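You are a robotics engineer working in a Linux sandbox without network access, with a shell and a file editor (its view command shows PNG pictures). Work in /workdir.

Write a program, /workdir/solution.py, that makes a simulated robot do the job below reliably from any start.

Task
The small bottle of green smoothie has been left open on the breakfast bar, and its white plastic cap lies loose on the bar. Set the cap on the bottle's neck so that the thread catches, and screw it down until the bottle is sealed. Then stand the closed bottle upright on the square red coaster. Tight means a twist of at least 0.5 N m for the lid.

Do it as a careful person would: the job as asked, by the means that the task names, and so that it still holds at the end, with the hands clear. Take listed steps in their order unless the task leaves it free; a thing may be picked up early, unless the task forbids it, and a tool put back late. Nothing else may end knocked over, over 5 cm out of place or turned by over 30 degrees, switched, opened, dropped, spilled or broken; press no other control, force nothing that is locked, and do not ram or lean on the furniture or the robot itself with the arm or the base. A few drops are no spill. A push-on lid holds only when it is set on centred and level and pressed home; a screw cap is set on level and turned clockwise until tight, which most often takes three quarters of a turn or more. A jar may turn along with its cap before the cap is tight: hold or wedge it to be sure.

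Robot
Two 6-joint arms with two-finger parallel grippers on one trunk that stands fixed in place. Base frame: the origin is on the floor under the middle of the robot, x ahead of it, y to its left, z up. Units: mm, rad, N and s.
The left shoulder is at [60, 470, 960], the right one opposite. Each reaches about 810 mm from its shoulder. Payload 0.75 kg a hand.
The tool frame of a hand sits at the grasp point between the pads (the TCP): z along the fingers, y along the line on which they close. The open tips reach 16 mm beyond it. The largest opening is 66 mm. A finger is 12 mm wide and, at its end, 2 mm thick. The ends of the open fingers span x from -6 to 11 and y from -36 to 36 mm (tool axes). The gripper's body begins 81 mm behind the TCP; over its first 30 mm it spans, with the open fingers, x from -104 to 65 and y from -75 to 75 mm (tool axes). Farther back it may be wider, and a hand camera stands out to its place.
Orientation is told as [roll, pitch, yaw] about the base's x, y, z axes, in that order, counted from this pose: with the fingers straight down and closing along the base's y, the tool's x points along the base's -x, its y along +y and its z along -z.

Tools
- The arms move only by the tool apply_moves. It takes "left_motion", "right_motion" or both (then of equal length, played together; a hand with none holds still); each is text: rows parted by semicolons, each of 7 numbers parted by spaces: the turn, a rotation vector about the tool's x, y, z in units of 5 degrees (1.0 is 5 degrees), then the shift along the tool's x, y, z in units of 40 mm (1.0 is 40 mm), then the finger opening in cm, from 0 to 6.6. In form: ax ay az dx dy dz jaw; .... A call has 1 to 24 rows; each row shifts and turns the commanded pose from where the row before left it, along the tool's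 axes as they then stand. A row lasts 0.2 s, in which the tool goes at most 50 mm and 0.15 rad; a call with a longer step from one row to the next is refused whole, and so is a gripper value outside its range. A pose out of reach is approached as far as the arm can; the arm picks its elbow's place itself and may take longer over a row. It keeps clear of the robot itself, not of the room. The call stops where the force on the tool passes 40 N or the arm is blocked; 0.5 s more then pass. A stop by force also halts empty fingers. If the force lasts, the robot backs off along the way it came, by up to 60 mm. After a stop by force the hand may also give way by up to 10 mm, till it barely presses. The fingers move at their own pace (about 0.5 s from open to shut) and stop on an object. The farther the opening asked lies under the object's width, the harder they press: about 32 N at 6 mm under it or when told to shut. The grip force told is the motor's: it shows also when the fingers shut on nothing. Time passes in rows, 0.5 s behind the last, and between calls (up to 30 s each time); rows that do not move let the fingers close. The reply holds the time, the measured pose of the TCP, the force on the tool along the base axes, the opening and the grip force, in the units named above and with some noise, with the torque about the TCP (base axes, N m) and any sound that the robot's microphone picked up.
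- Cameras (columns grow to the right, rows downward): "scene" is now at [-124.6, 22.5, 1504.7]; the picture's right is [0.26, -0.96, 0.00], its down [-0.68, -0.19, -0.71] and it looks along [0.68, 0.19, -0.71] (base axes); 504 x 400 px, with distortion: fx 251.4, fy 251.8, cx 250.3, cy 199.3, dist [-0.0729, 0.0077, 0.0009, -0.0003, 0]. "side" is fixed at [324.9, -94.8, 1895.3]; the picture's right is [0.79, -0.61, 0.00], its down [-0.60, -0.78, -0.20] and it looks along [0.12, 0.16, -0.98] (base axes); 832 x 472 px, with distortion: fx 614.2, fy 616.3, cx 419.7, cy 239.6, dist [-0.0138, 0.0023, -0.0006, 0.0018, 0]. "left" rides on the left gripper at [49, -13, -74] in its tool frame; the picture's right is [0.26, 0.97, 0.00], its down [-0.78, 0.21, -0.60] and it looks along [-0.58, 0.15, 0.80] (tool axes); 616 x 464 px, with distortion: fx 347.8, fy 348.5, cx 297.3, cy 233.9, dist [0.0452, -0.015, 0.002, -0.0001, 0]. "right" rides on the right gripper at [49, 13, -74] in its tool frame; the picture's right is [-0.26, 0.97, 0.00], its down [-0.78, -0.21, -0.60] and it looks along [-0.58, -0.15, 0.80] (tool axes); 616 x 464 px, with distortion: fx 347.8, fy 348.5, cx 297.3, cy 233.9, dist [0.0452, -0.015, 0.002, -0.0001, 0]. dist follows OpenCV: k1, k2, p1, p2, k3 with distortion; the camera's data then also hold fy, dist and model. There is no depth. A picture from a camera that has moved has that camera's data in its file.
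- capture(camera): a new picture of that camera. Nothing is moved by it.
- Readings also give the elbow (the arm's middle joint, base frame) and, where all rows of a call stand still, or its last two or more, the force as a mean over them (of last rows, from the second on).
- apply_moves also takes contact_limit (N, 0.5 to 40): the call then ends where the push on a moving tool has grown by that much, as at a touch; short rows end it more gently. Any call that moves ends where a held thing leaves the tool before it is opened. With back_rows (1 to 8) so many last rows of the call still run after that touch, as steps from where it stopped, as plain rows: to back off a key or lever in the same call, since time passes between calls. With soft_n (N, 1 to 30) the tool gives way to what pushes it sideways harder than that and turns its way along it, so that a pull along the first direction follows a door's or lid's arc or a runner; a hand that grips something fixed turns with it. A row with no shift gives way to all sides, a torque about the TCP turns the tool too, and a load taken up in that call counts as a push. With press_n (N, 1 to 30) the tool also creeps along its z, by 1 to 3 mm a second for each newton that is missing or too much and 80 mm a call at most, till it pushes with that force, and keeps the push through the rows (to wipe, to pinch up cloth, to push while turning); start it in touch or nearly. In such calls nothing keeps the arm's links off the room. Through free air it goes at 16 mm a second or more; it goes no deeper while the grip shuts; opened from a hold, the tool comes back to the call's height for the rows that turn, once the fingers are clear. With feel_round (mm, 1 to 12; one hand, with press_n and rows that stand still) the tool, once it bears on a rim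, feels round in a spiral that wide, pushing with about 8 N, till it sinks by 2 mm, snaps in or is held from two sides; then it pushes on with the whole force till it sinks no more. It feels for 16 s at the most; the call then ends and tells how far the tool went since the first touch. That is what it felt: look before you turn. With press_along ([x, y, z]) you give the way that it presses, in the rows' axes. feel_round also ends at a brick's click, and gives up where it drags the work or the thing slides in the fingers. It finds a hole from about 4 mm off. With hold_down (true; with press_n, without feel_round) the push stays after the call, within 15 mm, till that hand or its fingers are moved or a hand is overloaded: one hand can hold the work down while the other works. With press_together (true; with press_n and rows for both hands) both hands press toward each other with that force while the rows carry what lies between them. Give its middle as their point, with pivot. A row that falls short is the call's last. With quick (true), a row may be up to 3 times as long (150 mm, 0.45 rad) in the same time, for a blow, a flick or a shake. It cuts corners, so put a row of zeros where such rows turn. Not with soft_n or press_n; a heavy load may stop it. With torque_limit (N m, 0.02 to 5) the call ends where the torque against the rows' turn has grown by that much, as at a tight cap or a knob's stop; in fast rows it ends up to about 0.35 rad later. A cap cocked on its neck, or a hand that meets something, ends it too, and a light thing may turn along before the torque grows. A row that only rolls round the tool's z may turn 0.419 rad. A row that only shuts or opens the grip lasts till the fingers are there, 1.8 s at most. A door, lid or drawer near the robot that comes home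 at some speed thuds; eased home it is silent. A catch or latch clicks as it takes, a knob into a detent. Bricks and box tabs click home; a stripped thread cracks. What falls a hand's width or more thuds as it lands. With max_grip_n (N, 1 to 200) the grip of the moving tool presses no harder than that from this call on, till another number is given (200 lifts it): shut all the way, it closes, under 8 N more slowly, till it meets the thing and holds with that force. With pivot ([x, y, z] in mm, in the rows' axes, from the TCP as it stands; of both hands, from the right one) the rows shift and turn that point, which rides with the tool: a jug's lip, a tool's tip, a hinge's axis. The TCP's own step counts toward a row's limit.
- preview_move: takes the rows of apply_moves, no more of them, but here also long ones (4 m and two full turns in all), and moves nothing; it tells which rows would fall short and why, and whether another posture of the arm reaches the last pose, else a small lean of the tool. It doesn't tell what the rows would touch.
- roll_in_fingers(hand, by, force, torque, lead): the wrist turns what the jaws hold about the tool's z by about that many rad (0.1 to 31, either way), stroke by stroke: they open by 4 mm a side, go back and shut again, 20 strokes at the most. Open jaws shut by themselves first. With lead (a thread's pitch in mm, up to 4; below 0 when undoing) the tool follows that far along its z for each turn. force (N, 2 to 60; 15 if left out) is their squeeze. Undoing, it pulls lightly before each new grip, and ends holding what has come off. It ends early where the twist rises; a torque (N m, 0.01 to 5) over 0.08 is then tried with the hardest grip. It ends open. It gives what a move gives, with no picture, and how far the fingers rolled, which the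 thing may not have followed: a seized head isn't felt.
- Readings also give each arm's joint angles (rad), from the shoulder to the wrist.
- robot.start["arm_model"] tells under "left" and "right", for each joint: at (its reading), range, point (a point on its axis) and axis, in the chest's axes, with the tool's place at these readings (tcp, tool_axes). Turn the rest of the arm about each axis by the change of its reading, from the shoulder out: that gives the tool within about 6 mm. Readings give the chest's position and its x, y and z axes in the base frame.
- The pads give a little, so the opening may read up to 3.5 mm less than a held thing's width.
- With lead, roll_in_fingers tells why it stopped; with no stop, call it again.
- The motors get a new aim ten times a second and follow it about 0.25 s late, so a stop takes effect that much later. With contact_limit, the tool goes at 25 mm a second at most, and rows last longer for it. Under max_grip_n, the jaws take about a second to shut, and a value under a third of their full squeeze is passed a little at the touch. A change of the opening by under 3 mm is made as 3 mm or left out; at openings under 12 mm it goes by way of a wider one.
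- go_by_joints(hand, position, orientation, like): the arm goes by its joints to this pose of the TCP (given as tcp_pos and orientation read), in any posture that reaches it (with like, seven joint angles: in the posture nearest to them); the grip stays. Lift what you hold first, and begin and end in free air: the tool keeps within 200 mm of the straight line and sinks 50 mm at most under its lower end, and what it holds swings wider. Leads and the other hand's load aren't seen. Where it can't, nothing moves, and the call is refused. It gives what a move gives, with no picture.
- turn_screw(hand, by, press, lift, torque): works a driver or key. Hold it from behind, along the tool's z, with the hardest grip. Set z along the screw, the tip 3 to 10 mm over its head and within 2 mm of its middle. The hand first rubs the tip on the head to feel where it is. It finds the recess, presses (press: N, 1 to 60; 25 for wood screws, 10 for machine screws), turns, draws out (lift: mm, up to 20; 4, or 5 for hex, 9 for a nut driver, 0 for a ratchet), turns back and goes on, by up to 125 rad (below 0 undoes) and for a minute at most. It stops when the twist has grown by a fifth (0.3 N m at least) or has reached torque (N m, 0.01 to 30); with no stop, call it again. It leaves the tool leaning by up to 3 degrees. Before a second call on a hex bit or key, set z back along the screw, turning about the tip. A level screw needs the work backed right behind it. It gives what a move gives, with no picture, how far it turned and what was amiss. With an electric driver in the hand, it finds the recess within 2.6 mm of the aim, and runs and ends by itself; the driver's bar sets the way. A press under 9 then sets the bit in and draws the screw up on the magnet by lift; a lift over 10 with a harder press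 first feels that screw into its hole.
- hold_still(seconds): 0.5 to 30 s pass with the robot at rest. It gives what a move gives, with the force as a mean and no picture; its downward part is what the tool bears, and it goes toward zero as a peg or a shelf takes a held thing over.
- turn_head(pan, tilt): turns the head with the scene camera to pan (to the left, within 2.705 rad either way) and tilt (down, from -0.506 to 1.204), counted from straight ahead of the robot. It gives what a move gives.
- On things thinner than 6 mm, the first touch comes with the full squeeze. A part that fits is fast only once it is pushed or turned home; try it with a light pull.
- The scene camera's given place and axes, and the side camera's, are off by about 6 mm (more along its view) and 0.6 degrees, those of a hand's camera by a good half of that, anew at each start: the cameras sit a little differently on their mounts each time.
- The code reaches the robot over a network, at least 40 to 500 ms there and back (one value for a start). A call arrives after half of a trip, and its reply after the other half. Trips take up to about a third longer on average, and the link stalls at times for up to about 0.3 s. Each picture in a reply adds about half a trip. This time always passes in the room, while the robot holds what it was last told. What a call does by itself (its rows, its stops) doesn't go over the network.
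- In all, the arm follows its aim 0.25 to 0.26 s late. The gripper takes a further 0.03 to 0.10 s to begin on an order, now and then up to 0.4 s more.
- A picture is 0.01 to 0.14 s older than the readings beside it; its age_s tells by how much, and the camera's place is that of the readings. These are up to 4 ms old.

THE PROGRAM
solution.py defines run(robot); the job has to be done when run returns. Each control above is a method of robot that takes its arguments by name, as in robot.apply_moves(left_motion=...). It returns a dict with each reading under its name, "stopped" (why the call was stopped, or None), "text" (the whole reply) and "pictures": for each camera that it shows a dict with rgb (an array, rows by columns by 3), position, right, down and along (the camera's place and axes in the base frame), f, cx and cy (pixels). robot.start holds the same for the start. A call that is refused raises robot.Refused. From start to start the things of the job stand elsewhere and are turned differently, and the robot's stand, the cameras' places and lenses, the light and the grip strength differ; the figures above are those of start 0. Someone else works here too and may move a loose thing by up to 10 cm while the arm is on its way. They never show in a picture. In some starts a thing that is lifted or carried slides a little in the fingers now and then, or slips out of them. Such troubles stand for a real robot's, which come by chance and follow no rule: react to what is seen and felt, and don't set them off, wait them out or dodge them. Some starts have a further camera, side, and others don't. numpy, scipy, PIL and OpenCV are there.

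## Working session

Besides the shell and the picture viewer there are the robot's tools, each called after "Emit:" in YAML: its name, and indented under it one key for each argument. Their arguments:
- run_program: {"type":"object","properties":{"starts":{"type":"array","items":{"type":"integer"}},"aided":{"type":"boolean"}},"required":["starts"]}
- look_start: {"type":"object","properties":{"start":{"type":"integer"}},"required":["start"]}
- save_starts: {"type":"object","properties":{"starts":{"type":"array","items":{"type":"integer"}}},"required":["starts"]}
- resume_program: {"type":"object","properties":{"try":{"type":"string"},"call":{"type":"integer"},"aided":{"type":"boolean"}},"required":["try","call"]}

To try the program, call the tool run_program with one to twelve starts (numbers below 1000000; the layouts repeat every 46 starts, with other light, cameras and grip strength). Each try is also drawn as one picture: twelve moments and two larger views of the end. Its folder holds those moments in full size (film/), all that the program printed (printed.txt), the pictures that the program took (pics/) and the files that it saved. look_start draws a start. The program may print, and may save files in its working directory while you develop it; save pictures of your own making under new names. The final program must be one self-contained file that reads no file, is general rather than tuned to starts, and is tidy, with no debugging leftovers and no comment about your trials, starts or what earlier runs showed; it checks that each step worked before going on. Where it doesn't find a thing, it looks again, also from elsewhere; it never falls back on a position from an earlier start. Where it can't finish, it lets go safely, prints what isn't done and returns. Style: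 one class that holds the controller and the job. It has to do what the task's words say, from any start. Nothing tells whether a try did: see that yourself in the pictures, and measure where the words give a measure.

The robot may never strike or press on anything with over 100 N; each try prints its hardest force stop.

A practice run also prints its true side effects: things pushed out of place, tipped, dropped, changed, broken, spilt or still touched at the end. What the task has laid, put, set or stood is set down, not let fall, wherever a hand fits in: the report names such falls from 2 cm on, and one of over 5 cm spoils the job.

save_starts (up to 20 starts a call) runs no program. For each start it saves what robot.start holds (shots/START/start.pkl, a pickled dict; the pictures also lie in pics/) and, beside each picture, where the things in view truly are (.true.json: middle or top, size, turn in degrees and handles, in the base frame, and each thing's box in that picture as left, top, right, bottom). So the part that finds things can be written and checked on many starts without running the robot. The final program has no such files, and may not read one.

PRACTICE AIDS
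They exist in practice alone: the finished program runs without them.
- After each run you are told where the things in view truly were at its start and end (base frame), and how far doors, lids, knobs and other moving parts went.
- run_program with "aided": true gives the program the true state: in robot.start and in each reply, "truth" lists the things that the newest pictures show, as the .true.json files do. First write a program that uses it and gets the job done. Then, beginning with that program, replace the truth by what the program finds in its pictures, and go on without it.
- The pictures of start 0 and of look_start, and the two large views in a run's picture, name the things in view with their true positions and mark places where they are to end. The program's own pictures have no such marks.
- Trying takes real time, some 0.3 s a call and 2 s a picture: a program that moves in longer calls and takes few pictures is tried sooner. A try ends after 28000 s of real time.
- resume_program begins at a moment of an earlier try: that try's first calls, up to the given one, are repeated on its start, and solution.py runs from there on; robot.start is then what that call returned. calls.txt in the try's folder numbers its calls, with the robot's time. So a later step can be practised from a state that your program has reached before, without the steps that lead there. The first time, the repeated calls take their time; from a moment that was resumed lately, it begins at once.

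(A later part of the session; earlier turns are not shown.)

```bash
cd /workdir && cat src/40_plan.py
```

```text
    # ---------------------------------------------------------------- the room round the arms

    def map_bar(self):
        """Maps what stands on the bar: a place is free if some picture shows stone behind it."""
        scene = self.scene
        stone = self.stone(scene)
        inland = self.inland(stone)
        known = np.any([np.zeros_like(scene.hidden)] + [silhouette(scene, self.bulk(name)) for name in self.spots], 0)
        stone |= (sample(known, project(scene, at(GRID, self.bar))) > 0.5) | (inland < 20)
        heights = np.where(inland > 0, TALLEST, 0.0)
        for view, free in [(scene, stone)] + [(view, self.stone(view)) for view in self.views[:8]]:
            free = cv2.erode(free, disc(5))
            for level in np.arange(0, min(TALLEST, view.place[2] - self.bar - 40), VOXEL):
                heights[(self.shadow(view, free, level) > 0) & (heights > level)] = level
        heights = cv2.morphologyEx(heights, cv2.MORPH_OPEN, disc(6))
        self.bare = np.minimum(CELL * ndimage.distance_transform_edt(heights == 0), inland)
        stride = round(VOXEL / CELL)
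        columns = ndimage.maximum_filter(heights, stride)[::stride, ::stride, None]
        free = (np.arange(0, TALLEST + 150, VOXEL) > columns) | (columns == 0)
        self.clearance = VOXEL * ndimage.distance_transform_edt(free)
        self.heights = heights  # DEBUG

    def inland(self, stone):
        """For each cell, how far it lies inside the bar's near and left edges."""
        count, labels = cv2.connectedComponents(stone)
        if count < 2:
            raise RuntimeError("the bar isn't seen")
        top = labels == 1 + np.argmax(np.bincount(labels.ravel())[1:])
        columns, rows = np.flatnonzero(top.any(axis=0)), np.flatnonzero(top.any(axis=1))
        depths = []
        for rim, inward in ((GRID[top.argmax(axis=0)[columns], columns], [1, 0]),
                            (GRID[rows, -1 - top[:, ::-1].argmax(axis=1)[rows]], [0, -1])):
            starts, ends = rim[self.random.integers(len(rim), size=(2, 300))]
            normals = unit((ends - starts)[:, ::-1] * [1, -1])
            normals *= np.sign(normals @ inward)[:, None]
            near = np.abs(dot(rim - starts[:, None], normals[:, None])) < 4
            best = np.argmax(near.sum(axis=1) * (normals @ inward > 0.8))
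            # The rim of the top's slab looks like more of the top from outside.
            outside = max((starts[best] - self.scene.place[:2]) @ normals[best], 0)
            depths.append((GRID - starts[best]) @ normals[best] - outside * SLAB / (self.scene.place[2] - self.bar))
        return np.min(depths, axis=0)

    def shadow(self, view, cells, level):
        """For each cell, what a map holds where the camera looks through it at this level over the bar."""
        scale = (view.place[2] - self.bar) / (view.place[2] - self.bar - level)
        row, column = (view.place[:2] - GRID[0, 0]) / CELL * (1 - scale)
        return cv2.warpAffine(cells, np.array([[scale, 0, column], [0, scale, row]]), cells.shape[::-1],
                              flags=cv2.WARP_INVERSE_MAP | cv2.INTER_NEAREST)

    def balls(self, hand, place, axes, load=None):
        """Centres and radii of balls that cover an arm. The fingers and their load come first."""
        arm = self.posture(hand, place, axes)
        finger = FINGER_BALLS + [0, 5 * OPEN, 0, 0]
        balls = np.r_[finger, finger * [1, -1, 1, 1], LOAD_BALLS[load], HAND_BALLS]
        centres = [place[..., None, :] + balls[:, :3] @ np.swapaxes(axes, -1, -2)]
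        for start, end in ((arm.wrist, arm.elbow), (arm.elbow, self.shoulder[hand])):
            centres.append(start[..., None, :] + (end - start)[..., None, :] * np.linspace(0, 0.85, 7)[:, None])
        return np.concatenate(centres, axis=-2), np.r_[balls[:, 3], np.full(14, ARM_RADIUS)]

    def gap(self, hand, points, spots, other=None):
        """How far points lie from the clutter, from things at these spots and from the other arm."""
        index = np.moveaxis((points - [*GRID[0, 0], self.bar]) / VOXEL, -1, 0)
        gap = ndimage.map_coordinates(self.clearance, index, order=1, mode="nearest")
        for name in spots.keys() & BULK.keys():
            radius, height = BULK[name]
            gap = np.minimum(gap, np.hypot(np.maximum(length(points[..., :2] - spots[name]) - radius, 0),
                                           np.maximum(points[..., 2] - self.bar - height, 0)))
        centres, radii = self.balls(OTHER[hand], *(other or self.tool(OTHER[hand])))
        return np.minimum(gap, (cdist(points.reshape(-1, 3), centres) - radii).min(axis=1).reshape(gap.shape))

    def room(self, hand, frame, touch=None, spots=None, other=None):
        """How many mm a frame has to spare from the joints' limits and from all that the arm mustn't meet.

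        The fingers may come near the thing named by `touch`, and near the bar then. `spots` and `other`
        suppose other places for the things and another frame for the other hand.
        """
        if spots is None:
            spots = {name: spot for name, spot in self.spots.items() if name != self.load[hand]}
        frame = np.broadcast_arrays(frame[0], frame[1][..., 0])[0], frame[1]
        arm = self.posture(hand, *frame)
        centres, radii = self.balls(hand, *frame, self.load[hand])
        tips = 2 * len(FINGER_BALLS) + len(LOAD_BALLS[self.load[hand]])
        untouched = {name: spot for name, spot in spots.items() if name != touch}
        gaps = np.concatenate([self.gap(hand, centres[..., :tips, :], untouched, other),
                               self.gap(hand, centres[..., tips:, :], spots, other)], -1) - radii
        heights = (centres[..., 2] - self.bar - radii)[..., tips if touch else 0:]
        return least([gaps.min(axis=-1) - 8, 2 * heights.min(axis=-1) - 12, arm.slack - 28,
                      150 * (arm.bend - 0.27), 150 * (2.12 - arm.bend),
                      150 * (2.85 - np.abs(arm.twist)), 150 * (2.9 - np.abs(arm.roll))])

    def route(self, hand, places, axes, touch):
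        """The best way from the first frame to the second, by way of the others, and the room that it lacks."""
        first, second = np.triu_indices(len(places), 1)
        ways = between((places[first], axes[first]), (places[second], axes[second]),
                       np.linspace(0, 1, 40 if len(places) == 2 else 18))
        wanted = 20.0
        for end in (0, 1):
            there = self.room(hand, (places[end], axes[end]), touch)
            wanted = np.minimum(wanted, there - 2 + 0.1 * length(ways[0] - places[end]))
        arm = self.posture(hand, *ways)
        flips = np.abs(np.diff([arm.twist, arm.roll])).max(axis=(0, 2)) > 1
        lacks, costs = np.zeros((2, len(places), len(places)))
        lacks[first, second] = np.maximum(wanted - self.room(hand, ways, touch), 0).max(axis=1) + 100 * flips
        spins = length(turn_of(axes[first] @ np.swapaxes(axes[second], -1, -2)))
        costs[first, second] = 40 + length(places[first] - places[second]) + 100 * spins
        before = dijkstra(costs + 20 * lacks + 5 * lacks ** 2, directed=False, indices=0, return_predecessors=True)[1]
        stops = [1]
        while stops[0] != 0:
            stops.insert(0, before[stops[0]])
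        return [(places[stop], axes[stop]) for stop in stops[1:]], (lacks + lacks.T)[stops[:-1], stops[1:]].max()

    def way(self, hand, goal):
        """Frames that lead to a goal clear of everything. A carried bottle stays upright and low over the bar."""
        start = self.tool(hand)
        touch = "bottle" if self.load[hand] == "bottle" else None
        ends = np.array([start[0], goal[0]]), np.array([start[1], goal[1]])
        best = self.route(hand, *ends, touch)
        for scatter in (50, 90, 130):
            if best[1] < 3:
                break
            places, axes = between(start, goal, self.random.uniform(0, 1, 600))
            if touch:
                places += at(self.random.normal(0, scatter, (600, 2)), 0)
                axes = turn(self.random.normal(0, 0.4, (600, 1)) * UP) @ axes
                rooms = np.minimum(self.room(hand, (places, axes), touch), on_map(self.bare, places) - 25)
            else:
                places += self.random.normal([0, 0, scatter / 2], scatter, (600, 3))
                axes = turn(self.random.normal(0, scatter / 250, (600, 3))) @ axes
                rooms = self.room(hand, (places, axes))
            vias = np.argsort(-np.minimum(rooms, 24), kind="stable")[:28]
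            best = min(best, self.route(hand, np.r_[ends[0], places[vias]], np.r_[ends[1], axes[vias]], touch),
                       key=lambda route: route[1])
        self.lack = best[1]  # DEBUG
        if best[1] > 22:
            raise RuntimeError(f"the {hand} hand finds no free way")
        return best[0]

    def travel(self, hand, goal):
        self.move(hand, self.way(hand, goal), 30.0)

    # ---------------------------------------------------------------- choosing hands, spots and frames

    def rest(self, hand):
        """A frame beside the arm's base, out of the way and out of the head's view."""
        return self.shoulder[hand] + [160, 70 * np.sign(self.shoulder[hand][1]), 200], FINGERS_DOWN

    def vantage(self, hand, target, name=None, lean=0.3, swing=0.0, roll=0.0):
        """A frame above the things from which a hand's camera sees a point, near these wishes."""
        swings, leans = self.random.normal(0, 0.4, 2000), self.random.uniform(0, 1.1, 2000)
        ahead, distances = self.random.uniform(0.3, 0.8, 2000), self.random.uniform(170, 520, (2000, 1))
        axes = axes_of(self.bearing(hand, target) + swing + swings, leans, roll)
        sights = distances * (axes[..., 2] * np.cos(ahead)[:, None] - axes[..., 0] * np.sin(ahead)[:, None])
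        places = target - sights - axes @ CAMERA_PLACE
        others = {other: spot for other, spot in self.spots.items() if other != name}
        clear = self.gap(hand, target - sights[:, None] * np.linspace(0.25, 0.9, 8)[:, None], others).min(axis=1)
        rooms = least([self.room(hand, (places, axes)), places[:, 2] - self.bar - 165, np.full(2000, 24)])
        best = np.argmax(rooms + 0.5 * np.minimum(clear, 25) - 0.04 * distances[:, 0]
                         - 12 * np.abs(leans - lean) - 8 * np.abs(swings) - 60 * np.maximum(leans + ahead - 0.9, 0))
        if rooms[best] < 0:
            raise RuntimeError(f"the {hand} hand finds no place to look from")
        return places[best], axes[best]

    @staticmethod
    def side_frame(spot, foot, heading, back=0.0, lean=SIDE_LEAN):
        """The frame that holds the bottle from the side, or stands back from it."""
        way = np.stack([np.cos(heading), np.sin(heading)], -1)
        return at(spot - back * way, foot + SIDE_HEIGHT), axes_of(heading, lean)

    @staticmethod
    def cap_frame(spot, foot, heading, lean):
        """The frame that pinches the cap, with the fingertips just over its lower rim."""
        axes = axes_of(heading, lean)
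        return at(spot, foot + 3.5 + 6 * np.cos(lean) + 7 * np.sin(lean)) - axes @ PINCH, axes

    def side_room(self, hand, spot):
        """For each heading, the room that a hand has to come up to the bottle at a spot and lift it."""
        return least([self.room(hand, self.side_frame(spot, self.bar + rise, HEADINGS, back), "bottle",
                                {**self.spots, "bottle": spot}, self.rest(OTHER[hand]))
                      for back, rise in ((0, 0), (0, LIFT), (40, 0), (80, 0))])

    def carry_plan(self, hand, spot):
        """The best headings for a hand to take the bottle and to stand it at a spot."""
        sides = [np.sign(self.posture(hand, *self.side_frame(place, self.bar, HEADINGS)).twist)
                 for place in (self.spots["bottle"], spot)]
        take, put = self.side_room(hand, self.spots["bottle"]), self.side_room(hand, spot)
        if self.holder == hand:
            fingers = self.tool(hand)[1][:, 2]
            take = np.where(np.abs(HEADINGS - np.arctan2(fingers[1], fingers[0])) < 0.07, 30, -999)
        rooms = least(np.broadcast_arrays(take[:, None], put, 30)) - 999 * (sides[0][:, None] != sides[1])
        first, second = np.unravel_index(np.argmax(rooms - np.abs(HEADINGS[:, None] - HEADINGS)), rooms.shape)
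        return SimpleNamespace(room=rooms[first, second], hand=hand, take=HEADINGS[first], put=HEADINGS[second])

    def cap_plan(self, hand, spot):
        """The best lean and headings for a hand to take the cap and, given a spot, to set it on a bottle there."""
        leans = np.arange(0, 0.9 if spot is None else MOST_LEAN, np.radians(5))[:, None]
        spots = self.spots if spot is None else {**self.spots, "bottle": spot}
        rooms = []
        for name, foot in (("cap", self.bar), ("bottle", self.bar + CAP_SEAT))[:1 if spot is None else 2]:
            frames = [self.cap_frame(spots[name], foot + rise, HEADINGS, leans) for rise in (0, 40)]
            room = least([self.room(hand, frame, name, spots, self.rest(OTHER[hand])) for frame in frames])
            rooms.append(least([room, 0 * room + 30]) - 5 * np.abs(HEADINGS - self.bearing(hand, spots[name])))
        by_lean = least([room.max(axis=1) for room in rooms]) - 15 * np.abs(leans[:, 0] - 0.3)
        by_lean -= 20 * (leans[:, 0] > MOST_LEAN)
        best = np.argmax(by_lean)
        return SimpleNamespace(room=by_lean[best], hand=hand, lean=leans[best, 0],
                               take=HEADINGS[np.argmax(rooms[0][best])], put=HEADINGS[np.argmax(rooms[-1][best])])

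    def turn_plan(self, hand, spot):
        """The best headings for one hand's strokes on the cap and for the other hand's hold."""
        best = SimpleNamespace(room=-999)
        frames = [self.cap_frame(spot, self.bar + CAP_SEAT + rise, HEADINGS, 0.0) for rise in (0, 24)]
        if self.posture(hand, *frames[0]).slack.max() < 30:
            return best
        holds = self.side_room(OTHER[hand], spot)
        for index in np.argsort(-holds)[:6:2]:
            hold = self.side_frame(spot, self.bar, HEADINGS[index])
            rooms = least([self.room(hand, frame, "bottle", {**self.spots, "bottle": spot}, hold) for frame in frames])
            rooms = ndimage.minimum_filter1d(rooms, round(STROKE / np.diff(HEADINGS)[0]) + 1, mode="wrap")
            room = least([rooms.max(), holds[index], 30])
            if room > best.room:
                best = SimpleNamespace(room=room, hand=hand, hold=HEADINGS[index],
                                       start=HEADINGS[np.argmax(rooms)] + STROKE / 2)
        return best

    @staticmethod
    def best_plan(planner, spot):
        return max((planner(hand, spot) for hand in HANDS), key=lambda plan: plan.room)

    def free_spots(self, name):
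        """Spots of the bar at which a thing stands clear of the edges and of all else."""
        spots = GRID[::6, ::6].reshape(-1, 2)
        spots = spots[on_map(self.bare, spots) > 42]
        for other in self.spots.keys() - {name}:
            spots = spots[length(spots - self.spots[other]) > (105 if other == "coaster" else 85)]
        return spots

    def work_spot(self):
        """Where the bottle should stand for what is to be done next, or None if it stands well."""
        here = self.spots["bottle"]
        planners = [self.turn_plan] if self.capped else [self.turn_plan, self.cap_plan]
        if all(self.best_plan(planner, here).room > 0 for planner in planners):
            return None
        spots = self.free_spots("bottle")
        reach = np.min([length(spots - self.shoulder[hand][:2]) for hand in HANDS], axis=0)
        both = np.max([length(spots - self.shoulder[hand][:2]) for hand in HANDS], axis=0) < 740
        choices = [(spots[both & (reach < 480)], planners)]
        if not self.capped:
            choices.append((spots[both & (reach < 620)], [self.cap_plan]))
        for spots, planners in choices:
            if planners == [self.cap_plan] and self.best_plan(self.cap_plan, here).room > 0:
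                return None
            best, best_room = None, 0.0
            for spot in self.random.permutation(spots)[:80]:
                rooms = [on_map(self.bare, spot) - 32]
                for planner in [*planners, self.carry_plan]:
                    if least(rooms) > best_room:
                        rooms.append(self.best_plan(planner, spot).room)
                if least(rooms) > best_room:
                    best, best_room = spot, least(rooms)
            if best is not None:
                return best
        raise RuntimeError("there is no spot at which the hands can work on the bottle")
```

```bash
cd /workdir && cat src/50_job.py; cat dev.py; cat exp.py; cat dv.sh build.sh; cat rl.py; cat t19.py
```

```text
    # ---------------------------------------------------------------- looking round

    def make_way(self):
        """Draws the hands back from the bar and aside, and turns the head to the bar."""
        for hand in HANDS:
            place, axes = self.tool(hand)
            rest = self.rest(hand)
            self.move(hand, [(np.r_[rest[0][0], place[1:]], axes), rest], 30.0)
        self.state = self.robot.turn_head(pan=0.0, tilt=0.75)

    def park(self, hand):
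        if length(self.tool(hand)[0] - self.rest(hand)[0]) > 40:
            self.travel(hand, self.rest(hand))

    def missing(self):
        """The things that should be in sight and aren't found yet."""
        names = ["bottle", "coaster"] + ["cap"] * (not self.capped and "cap" not in self.load.values())
        return [name for name in names if name not in self.spots]

    def survey(self):
        """Finds the things anew, with the head and, if need be, with the hands."""
        for hand in HANDS:
            self.park(hand)
        self.scene = self.look("scene")
        self.spots = {}
        self.note_missing(self.scene)
        self.map_bar()
        if not self.views:
            self.calibrate()
            self.survey()
        elif self.missing():
            self.search()

    def note_missing(self, view):
        for name in ("bottle", "coaster", "cap"):
            if name in self.missing():
                self.note(view, name)

    def search(self):
        """Looks over the bar with one hand after the other until all things are found."""
        middle = np.mean([*self.spots.values(), BAR_MIDDLE], axis=0)
        for offset in ((0, 0), (100, 0), (0, 120), (0, -120), (-80, 0)):
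            for hand in HANDS:
                self.travel(hand, self.vantage(hand, at(middle + offset, self.bar + 40)))
                self.note_missing(self.look(hand))
                self.park(hand)
                if not self.missing():
                    self.map_bar()
                    return
        raise RuntimeError(f"the {self.missing()[0]} isn't found")

    def calibrate(self):
        """Lets each hand look at the bar in several postures, and moves the head's view into their frame."""
        middle = np.mean([*self.spots.values(), BAR_MIDDLE], axis=0)
        for hand in HANDS:
            side = np.sign(self.shoulder[hand][1])
            for lean, swing, roll in ((0.1, 0, 0), (0.2, 0, 0.6), (0.2, 0, -0.6), (0.7, 0.5 * side, 0)):
                self.travel(hand, self.vantage(hand, at(middle, self.bar), None, lean, swing, roll))
                self.look(hand)
            self.park(hand)
        shifts = [spot - self.spots[name] for view in self.views for name in self.spots.keys() & LOOKS.keys()
                  for spot in [self.find(view, name, self.bar, self.spots[name])]
                  if spot is not None and length(spot - self.spots[name]) < 35]
        if shifts:
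            self.scene_shift += at(np.median(shifts, axis=0), 0.0)

    def locate(self, hand, name, *others):
        """Finds things closely in one picture of a hand's camera. It is a setback if the first has been moved."""
        known = self.spots[name]
        target = at(known, self.foot(name) + (120 if name == "bottle" and not others else 30))
        self.park(OTHER[hand])
        for swing in (0.0, 0.5, -0.5):
            self.travel(hand, self.vantage(hand, target, name, swing=swing))
            view = self.look(hand)
            if all(self.note(view, thing) for thing in (name, *others)):
                if length(self.spots[name] - known) > 30:
                    raise RuntimeError(f"the {name} has been moved")
                return
        raise RuntimeError(f"the {name} isn't seen at its place")

    # ---------------------------------------------------------------- handling the bottle

    def take_bottle(self, hand, heading):
        """Closes a hand on the standing bottle from the side."""
        self.locate(hand, "bottle")
        spot, foot = self.spots["bottle"], self.foot("bottle")
        self.travel(hand, self.side_frame(spot, foot, heading, 80))
        self.exits[hand] = self.side_frame(spot, foot, heading, 80)
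        for back in (80, 50):
            self.creep(hand, self.side_frame(spot, foot, heading, back))
            view = self.look(hand, learn=False)
            seen, quality = self.fit_standing(view, [JUICE], foot, spot, 10.0)
            self.say("side", seen - self.spots["bottle"], quality)  # DEBUG
            if quality < 1 or length(seen - spot) > 20:
                raise RuntimeError("the bottle isn't in front of the fingers")
            # From the side, only the direction to the bottle is seen well.
            spot = view.place[:2] + unit(seen - view.place[:2]) * length(spot - view.place[:2])
        self.creep(hand, self.side_frame(spot, foot, heading))
        self.load[hand], self.holder = "bottle", hand
        self.grip(hand, 0.0, max_grip_n=200)
        self.hold_height = self.tool(hand)[0][2] - foot
        self.check_grip(hand)

    def holds(self, hand):
        """Whether a hand's opening is that of its load."""
        return -6 < self.state[hand + "_opening"] - 2 * BULK[self.load[hand]][0] < 2

    def check_grip(self, hand):
        if not self.holds(hand):
            raise RuntimeError(f"the {self.load[hand]} isn't between the fingers")

    def release_bottle(self):
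        """Lowers the bottle where it is, lets go of it and draws the hand back."""
        hand = self.holder
        place, axes = self.tool(hand)
        self.spots["bottle"] = place[:2]
        heading = np.arctan2(axes[1, 2], axes[0, 2])
        if self.lifted:
            self.descend(hand, (at(place[:2], self.foot("bottle") + self.hold_height), axes_of(heading, SIDE_LEAN)))
        self.lifted = False
        self.exits[hand] = self.side_frame(place[:2], self.tool(hand)[0][2] - SIDE_HEIGHT, heading, 80)
        self.release(hand)

    def release(self, hand):
        """Opens a hand and draws it back."""
        self.grip(hand, OPEN)
        self.load[hand] = None
        self.holder = None if self.holder == hand else self.holder
        self.withdraw(hand)

    def withdraw(self, hand):
        """Takes a hand back out the way it came."""
        if self.exits[hand] is not None:
            self.creep(hand, self.exits[hand], 15.0, 5.0)
            self.exits[hand] = None

    def move_bottle(self, spot):
        """Stands the bottle at a spot. Returns the hand that did it."""
        plan = self.best_plan(self.carry_plan, spot)
        self.say("carry", spot, plan)  # DEBUG
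        hand = plan.hand
        if self.holder == OTHER[hand]:
            self.release_bottle()
        if self.holder is None:
            self.take_bottle(hand, plan.take)
        self.park(OTHER[hand])
        place, axes = self.tool(hand)
        self.look(hand, learn=False)  # DEBUG
        self.lifted = True
        self.settle(hand, (at(place[:2], self.bar + self.hold_height + LIFT), axes), 3.0)
        goal = self.side_frame(spot, self.bar + LIFT + self.hold_height - SIDE_HEIGHT, plan.put)
        for corner in self.way(hand, goal):
            for stop in steps(self.tool(hand), corner, 25.0, 0.15):
                self.check_grip(hand)
                self.move(hand, [stop], 12.5)
                if self.robot.n % 3 == 0: self.look(hand, learn=False)  # DEBUG
        self.settle(hand, goal, 2.0)
        self.look(hand, learn=False)  # DEBUG
        self.check_grip(hand)
        self.release_bottle()
        return hand

    # ---------------------------------------------------------------- handling the cap

    def come_over_cap(self, hand, spot, foot, heading, lean, rise):
        """Brings the open fingers to the cap's sides from above, with a last look on the way."""
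        self.exits[hand] = self.cap_frame(spot, foot + rise, heading, lean)
        self.settle(hand, self.exits[hand], 3.0)
        view = self.look(hand)
        seen = self.find(view, "cap", foot, spot)
        if seen is not None and length(seen - spot) > 15:
            raise RuntimeError("the cap has been moved")
        top, _, share = self.fit_cap(view, at(spot if seen is None else seen, foot + CAP_HEIGHT), UP, (8, 8, 0.5, 0.001))
        self.say("over cap", top - at(spot, foot + CAP_HEIGHT), share)  # DEBUG
        if share < 0.45:
            raise RuntimeError("the cap isn't under the fingers")
        self.creep(hand, self.cap_frame(top[:2], top[2] - CAP_HEIGHT, heading, lean), within=1.2)
        return top

    def take_cap(self, hand, heading, lean):
        """Lifts the cap off the bar and notes how it lies in the fingers."""
        self.locate(hand, "cap")
        self.travel(hand, self.cap_frame(self.spots["cap"], self.bar + 40, heading, lean))
        top = self.come_over_cap(hand, self.spots["cap"], self.bar, heading, lean, 40)
        self.grip(hand, 0.0, max_grip_n=15)
        self.grip(hand, 0.0, max_grip_n=200)
        place, axes = self.tool(hand)
        self.load[hand] = "cap"
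        self.held_cap = SimpleNamespace(top=(top - place) @ axes * [1, 0, 1], axis=UP @ axes, lean=lean)
        self.check_grip(hand)
        del self.spots["cap"]
        self.withdraw(hand)
        self.check_grip(hand)

    def cap_holding(self, spot, foot, heading):
        """The frame that holds the cap level, with its rim at a height over a spot."""
        axes = axes_of(heading, self.held_cap.lean)
        axes = turn(np.cross(axes @ self.held_cap.axis, UP)) @ axes
        return at(spot, foot + CAP_HEIGHT) - axes @ self.held_cap.top, axes

    def lay_cap_down(self, hand):
        """Lays the held cap on a free spot of the bar, where it can be taken with a nearly upright hand."""
        spots = self.free_spots("cap")
        headings = self.bearing(hand, spots)
        frames = self.cap_holding(spots, self.bar, headings), self.cap_frame(spots, self.bar, headings, 0.3)
        rooms = least([*(self.room(hand, frame, "cap") for frame in frames), on_map(self.bare, spots) - 40, 0 * headings + 15])
        best = np.argmax(rooms - 0.03 * length(spots - self.tool(hand)[0][:2]))
        self.say("lay cap", spots[best], rooms[best])  # DEBUG
        self.travel(hand, self.cap_holding(spots[best], self.bar + 40, headings[best]))
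        self.exits[hand] = self.tool(hand)
        self.creep(hand, self.cap_holding(spots[best], self.bar + 12, headings[best]), within=3.0)
        self.descend(hand, self.cap_holding(spots[best], self.bar, headings[best]), 4.0)
        self.spots["cap"] = spots[best]
        self.release(hand)

    def aim_at_neck(self, hand):
        """Looks at the held cap and at the neck under it, and notes where both are."""
        self.check_grip(hand)
        view = self.look(hand)
        hidden, view.hidden = view.hidden, np.zeros_like(view.hidden)
        place, axes = self.tool(hand)
        top, axis = place + axes @ self.held_cap.top, axes @ self.held_cap.axis
        top, tilted, _ = self.fit_cap(view, top, axis, (4, 4, 4, 0.15), axes[:, 1])
        self.say("tilt", np.degrees(np.cross(axis, tilted) @ axes[:, 1]), _)  # DEBUG
        if length(tilted - axis) > 0.045:
            axis = tilted
        top, _, share = self.fit_cap(view, top, axis, (4, 4, 4, 0.001))
        self.say("in hand", self.held_cap.top, (top - place) @ axes, share)  # DEBUG
        if share < 0.45:
            raise RuntimeError("the cap doesn't lie well in the fingers")
        self.held_cap.top, self.held_cap.axis = (top - place) @ axes, axis @ axes
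        view.hidden = hidden | silhouette(view, solid([(1, CAP_RADIUS + 1), (-CAP_HEIGHT - 1, CAP_RADIUS + 1)], top, axis))
        spot, quality = self.fit_standing(view, LOOKS["open bottle"], self.foot("bottle"), self.spots["bottle"], 6.0)
        self.say("neck", spot - self.spots["bottle"], self.shares, "off", top - CAP_HEIGHT / 2 * axis - at(spot, self.bar + 147), self.seen())  # DEBUG
        if quality < 0.8:
            raise RuntimeError("the neck isn't under the cap")
        self.spots["bottle"] = spot

    def set_cap(self):
        """Sets the cap on the bottle's neck, level and centred. Where it meets the lip, it tries a little aside."""
        plan = self.best_plan(self.cap_plan, self.spots["bottle"])
        self.say("cap", plan)  # DEBUG
        hand, seat = plan.hand, self.foot("bottle") + CAP_SEAT
        lip = BOTTLE_HEIGHT - CAP_SEAT

        def over_neck(rise, aside=0.0):
            return self.cap_holding(self.spots["bottle"] + aside, seat + rise, plan.put)

        self.locate(hand, "bottle")
        self.take_cap(hand, plan.take, plan.lean)
        self.travel(hand, over_neck(40))
        self.exits[hand] = over_neck(40)
        for attempt in range(10):
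            for rise in (32, 22)[attempt > 0:]:
                self.settle(hand, over_neck(rise))
                self.aim_at_neck(hand)
            aside = 0.9 * np.sqrt(attempt) * np.array([np.cos(2.4 * attempt), np.sin(2.4 * attempt)])
            self.settle(hand, over_neck(19, aside), 1.0)
            if self.descend(hand, over_neck(0, aside), lip) < lip / 2:
                break
            self.move(hand, [over_neck(lip + 6, aside)], 10.0, yielding=True)
        else:
            raise RuntimeError("the cap doesn't go onto the neck")
        self.check_grip(hand)
        self.release(hand)
        self.capped = True
        self.locate(hand, "bottle")
        if not self.capped:
            raise RuntimeError("the cap doesn't sit on the neck")

    def twist(self, hand):
        """One clockwise stroke on the cap. Returns the highest torque that it met."""
        self.grip(hand, 0.0, max_grip_n=200)
        turned, torque, highest = 0.0, 0.0, 0.0
        while turned < STROKE and torque < TIGHT:
            step = 0.15 if torque < 0.2 else 0.06
            place, axes = self.command[hand]
            self.play(hand, [(place, axes @ turn(step * UP))])
            turned += step
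            torque = self.state[hand + "_moment"][2]
            highest = max(highest, torque)
            self.say("twist %.0f" % np.degrees(turned), torque, self.state[hand + "_opening"], self.state[hand + "_contact_force"])  # DEBUG
        return highest

    def tighten(self):
        """One hand holds the bottle while the other screws the cap down."""
        plan = self.best_plan(self.turn_plan, self.spots["bottle"])
        self.say("turn", plan)  # DEBUG
        hand = plan.hand
        self.take_bottle(OTHER[hand], plan.hold)
        top = at(self.spots["bottle"], self.foot("bottle") + CAP_SEAT + CAP_HEIGHT)
        self.travel(hand, self.cap_frame(top[:2], top[2] - CAP_HEIGHT + 24, plan.start, 0.0))
        for stroke in range(8):
            top = self.come_over_cap(hand, top[:2], top[2] - CAP_HEIGHT, plan.start, 0.0, 0 if stroke else 24)
            self.exits[hand] = self.cap_frame(top[:2], top[2] - CAP_HEIGHT + 24, plan.start, 0.0)
            self.sealed = self.twist(hand) > TIGHT_ENOUGH
            self.grip(hand, OPEN)
            if self.sealed:
                break
        self.exits[hand] = self.tool(hand)[0] + 24 * UP, self.tool(hand)[1]
        self.withdraw(hand)
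        if not self.sealed:
            raise RuntimeError("the cap doesn't get tight")

    # ---------------------------------------------------------------- the job

    def serve(self):
        """Stands the bottle on the coaster and looks whether it is there."""
        coaster = self.spots["coaster"]
        hand = min(HANDS, key=lambda hand: length(coaster - self.shoulder[hand][:2]))
        if length(self.spots["bottle"] - coaster) > 14:
            hand = self.move_bottle(coaster)
        self.locate(hand, "bottle", "coaster")
        self.served = length(self.spots["bottle"] - self.spots["coaster"]) <= 14

    def step(self):
        """Does the next part of the job."""
        for hand in HANDS:
            if self.load[hand] == "cap":
                self.lay_cap_down(hand)
        if self.sealed:
            self.serve()
            return
        if not self.capped and self.best_plan(self.cap_plan, None).lean > MOST_LEAN:
            plan = self.best_plan(self.cap_plan, None)
            self.say("fetch", plan)  # DEBUG
            self.take_cap(plan.hand, plan.take, plan.lean)
            return
        spot = self.work_spot()
        if spot is not None:
            self.move_bottle(spot)
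        elif self.capped:
            self.tighten()
        else:
            self.set_cap()

    def let_go(self):
        """Draws the hands back from the things. Only a cap that is carried safely stays in its hand."""
        for hand in sorted(HANDS, key=lambda hand: hand == self.holder):
            if hand == self.holder:
                self.release_bottle()
            elif self.load[hand] == "cap" and self.holds(hand):
                self.withdraw(hand)
            elif self.exits[hand] is not None or self.jaw[hand] < OPEN:
                self.release(hand)

    def work(self):
        self.make_way()
        for _ in range(4):
            try:
                self.let_go()
                self.survey()
                for _ in range(7):
                    self.step()
                    if self.served:
                        for hand in HANDS:
                            self.park(hand)
                        return
            except RuntimeError as setback:
                self.say("SETBACK", setback)  # DEBUG


import pickle,time,traceback
np.set_printoptions(precision=2,suppress=True,linewidth=190)
NAMES={'cap':'lid','bottle':'smoothie bottle','coaster':'coaster'}
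def map_picture(j):
    im=cv2.applyColorMap((255*np.sqrt(j.heights/300)).astype(np.uint8),cv2.COLORMAP_JET); im[j.heights==0]=0
    flat=sample(j.scene.rgb,project(j.scene,at(GRID,j.bar)))[...,::-1].astype(np.uint8)
    im=np.where(j.heights[...,None]>0,im//2+flat//2,flat); im[(j.bare>40)&(j.bare<44)]=(0,255,0); im[(j.bare>0)&(j.bare<3)]=(255,255,255)
    im=np.ascontiguousarray(im)
    for n,p in j.spots.items(): cv2.circle(im,tuple(((p-GRID[0,0])/CELL)[::-1].astype(int)),4,(255,0,255),-1)
    return np.ascontiguousarray(im[::-1,::-1])
class Spy:
    def __init__(s,robot): s.r=robot; s.n=0; s.truth={}; s.start=robot.start; s.Refused=robot.Refused; s.calls=[]
    def __getattr__(s,k):
        def f(**a):
            s.n+=1; out=getattr(s.r,k)(**a)
            t=out.get('truth')
            if t and k=='capture':
                for x in (t if isinstance(t,list) else t.get('things',[])): s.truth[x['name']]=x
            s.calls.append((s.n,k,a,{q:v for q,v in out.items() if q not in('pictures',)}))
            return out
        return f
class Dev(CapJob):
    quiet=False
    def __init__(s,robot): s.log=[]; s.nd=0; s.lines=[]; super().__init__(Spy(robot))
    def make_view(s,camera,picture):
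        s.log.append(dict(cam=camera,pic=picture,read={k:v for k,v in s.state.items() if k not in('pictures','text')},load=dict(s.load),truth=dict(s.robot.truth),call=s.robot.n,flaws={h:f.copy() for h,f in s.flaws.items()},bar=s.bar,spots=dict(s.spots)))
        return super().make_view(camera,picture)
    def save(s):
        pickle.dump((s.robot.start,s.log),open('log.pkl','wb')); pickle.dump((s.flaws,s.bar,s.command,s.jaw),open('cal.pkl','wb')); pickle.dump(s.robot.calls,open('calls.pkl','wb'))
        open('say.txt','w').write('\n'.join(s.lines)+'\n')
    def say(s,*a):
        def f(x):
            if isinstance(x,SimpleNamespace): return ' '.join('%s=%s'%(k,v if isinstance(v,str) else '%.0f'%(v if k=='room' else np.degrees(v))) for k,v in vars(x).items())
            return '%.2f'%x if isinstance(x,float) else str(x)
        s.lines.append('c%d p%d %.0fs '%(s.robot.n,len(s.log)-1,s.state['time_s'])+' '.join(f(x) for x in a))
        if a[0]=='SETBACK': print(s.lines[-1])
    def seen(s):
        t={x['name']:x for x in s.state.get('truth') or []}
        if 'lid' not in t or 'smoothie bottle' not in t: return ''
        b=t['smoothie bottle']; return 'T %s t%s b%.0f t%s'%(np.array(t['lid']['centre'])-b['centre']-[0,0,73],t['lid'].get('tilt'),b['centre'][2]-989,b.get('tilt'))
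    def true(s,name):
        t=s.robot.truth.get(NAMES[name]); return None if t is None else np.array(t['centre'])
    def travel(s,h,goal):
        super().travel(h,goal); s.say('travel',h,'lack %.0f'%s.lack,goal[0].round(),'err',(s.tool(h)[0]-goal[0]).round())
    def grip(s,h,opening,**k):
        r=super().grip(h,opening,**k); s.say('grip',h,opening,r,s.state[h+'_gripper_force'],s.tool(h)[0]); return r
    def settle(s,h,frame,*a,**k):
        n=s.robot.n; r=super().settle(h,frame,*a,**k); p,R=s.tool(h)
        s.say('settle',h,r,s.robot.n-n,p-frame[0],np.degrees(turn_of(R@frame[1].T)).round(1),s.state[h+'_contact_force']); return r
    def note(s,view,n):
        r=super().note(view,n)
        t=s.true(n); s.say('note',view.camera,n,s.spots[n] if r else 'NOT SEEN','capped' if s.capped else '','' if t is None or not r else 'err %s'%(s.spots[n]-t[:2]))
        return r
    def map_bar(s):
        super().map_bar(); s.nd+=1; cv2.imwrite('d%02d_map.png'%s.nd,map_picture(s)); s.say('map shift',s.scene_shift,'bar %.1f'%s.bar)
def run(robot):
    j=Dev(robot)
    try: j.work()
    except Exception: print(traceback.format_exc()[-900:])
    finally: j.save()
#!/bin/bash
cd /workdir; cat dev.py ${1:-exp.py} > tmp/x.py; ./build.sh tmp/x.py
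#!/bin/bash
cd /workdir; cat src/*.py $1 > solution.py; python3 -m py_compile solution.py
from fake import *
from mont import mont
from tab2 import things
def replay(run,learn=True,upto=None):
    st,L=pickle.load(open(f'/workdir/runs/{run}/log.pkl','rb'))
    j=Dev(Sim(st,None)); V=[]
    if not learn: j.flaws,j.bar,_,_=pickle.load(open(f'/workdir/runs/{run}/cal.pkl','rb'))
    for l in L[:upto]:
        j.state=l['read']; j.load=l['load']; v=j.make_view(l['cam'],l['pic']); v.state=l['read']; v.truth=l.get('truth'); v.spots=l.get('spots'); V.append(v)
        if learn and l['cam'] in HANDS: j.learn_from(v)
    return j,V
_L={}
def moment(run,i):
    "the job object and the view as they were at picture i (calibration as just after it)"
    if run not in _L: _L[run]=pickle.load(open(f'/workdir/runs/{run}/log.pkl','rb'))
    st,L=_L[run]; j=Dev(Sim(st,None)); l=L[i]; n=L[min(i+1,len(L)-1)]
    j.state=l['read']; j.load=l['load']; j.flaws=n['flaws']; j.bar=n['bar']; j.spots=dict(l['spots'])
    v=j.make_view(l['cam'],l['pic']); v.truth=n['truth']; return j,v
def crop(v,pts,size=200,pad=1.6,shade=None,dbg=None):
    if pts is None: c=np.array(v.rgb.shape[1::-1])/2; s=v.rgb.shape[1]
    else: px=project(v,pts); c=(px.max(0)+px.min(0))/2; s=pad*np.ptp(px,axis=0).max()
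    k=size/s
    M=np.array([[k,0,size/2-k*c[0]],[0,k,size/2-k*c[1]]])
    src=v.rgb[...,::-1] if shade is None else np.dstack([shade*255]*3)
    src=src.astype(np.uint8).copy(); src[v.hidden,0]=np.minimum(255,src[v.hidden,0].astype(int)+70)
    im=cv2.warpAffine(src,M,(size,size),flags=cv2.INTER_CUBIC)
    for d in ([] if dbg is None else dbg if isinstance(dbg,list) else [dbg]):
        cv2.polylines(im,[cv2.convexHull(np.round((d[1]@M[:,:2].T+M[:,2])*16).astype(np.int32))],True,(255,0,255),1,shift=4)
        for p in d[0]: cv2.circle(im,tuple(np.round(p@M[:,:2].T+M[:,2]).astype(int)),1,(0,0,255),-1)
    return im
from rl import *
from rl import _L
import sys
def state(run,i):
    "job state with the map as of the last survey before picture i"
    j,V=replay(run,learn=False,upto=i+1)
    L=pickle.load(open(f'/workdir/runs/{run}/log.pkl','rb'))[1]
    k=max(n for n in range(i+1) if L[n]['cam']=='scene')
    j.views=[v for v in V[:9] if v.camera in HANDS]; j.scene=V[k]; j.spots=dict(L[k+1]['spots']); j.map_bar(); j.spots=dict(L[i]['spots'])
    return j
if __name__=='__main__':
    j=state('018_start2',32)
    C=pickle.load(open('/workdir/runs/018_start2/calls.pkl','rb')); j.state=C[248][3]; j.load['left']='bottle'
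    goal=j.side_frame(j.spots['coaster'],j.bar+LIFT,np.radians(-15)); st=j.tool('left')
    fr=between(st,goal,np.linspace(0,1,12)); a=j.posture('left',*fr)
    print(j.spots,st[0]); print(j.room('left',fr,'bottle')); print(a.twist,a.roll,a.bend,a.slack,sep='\n')
```

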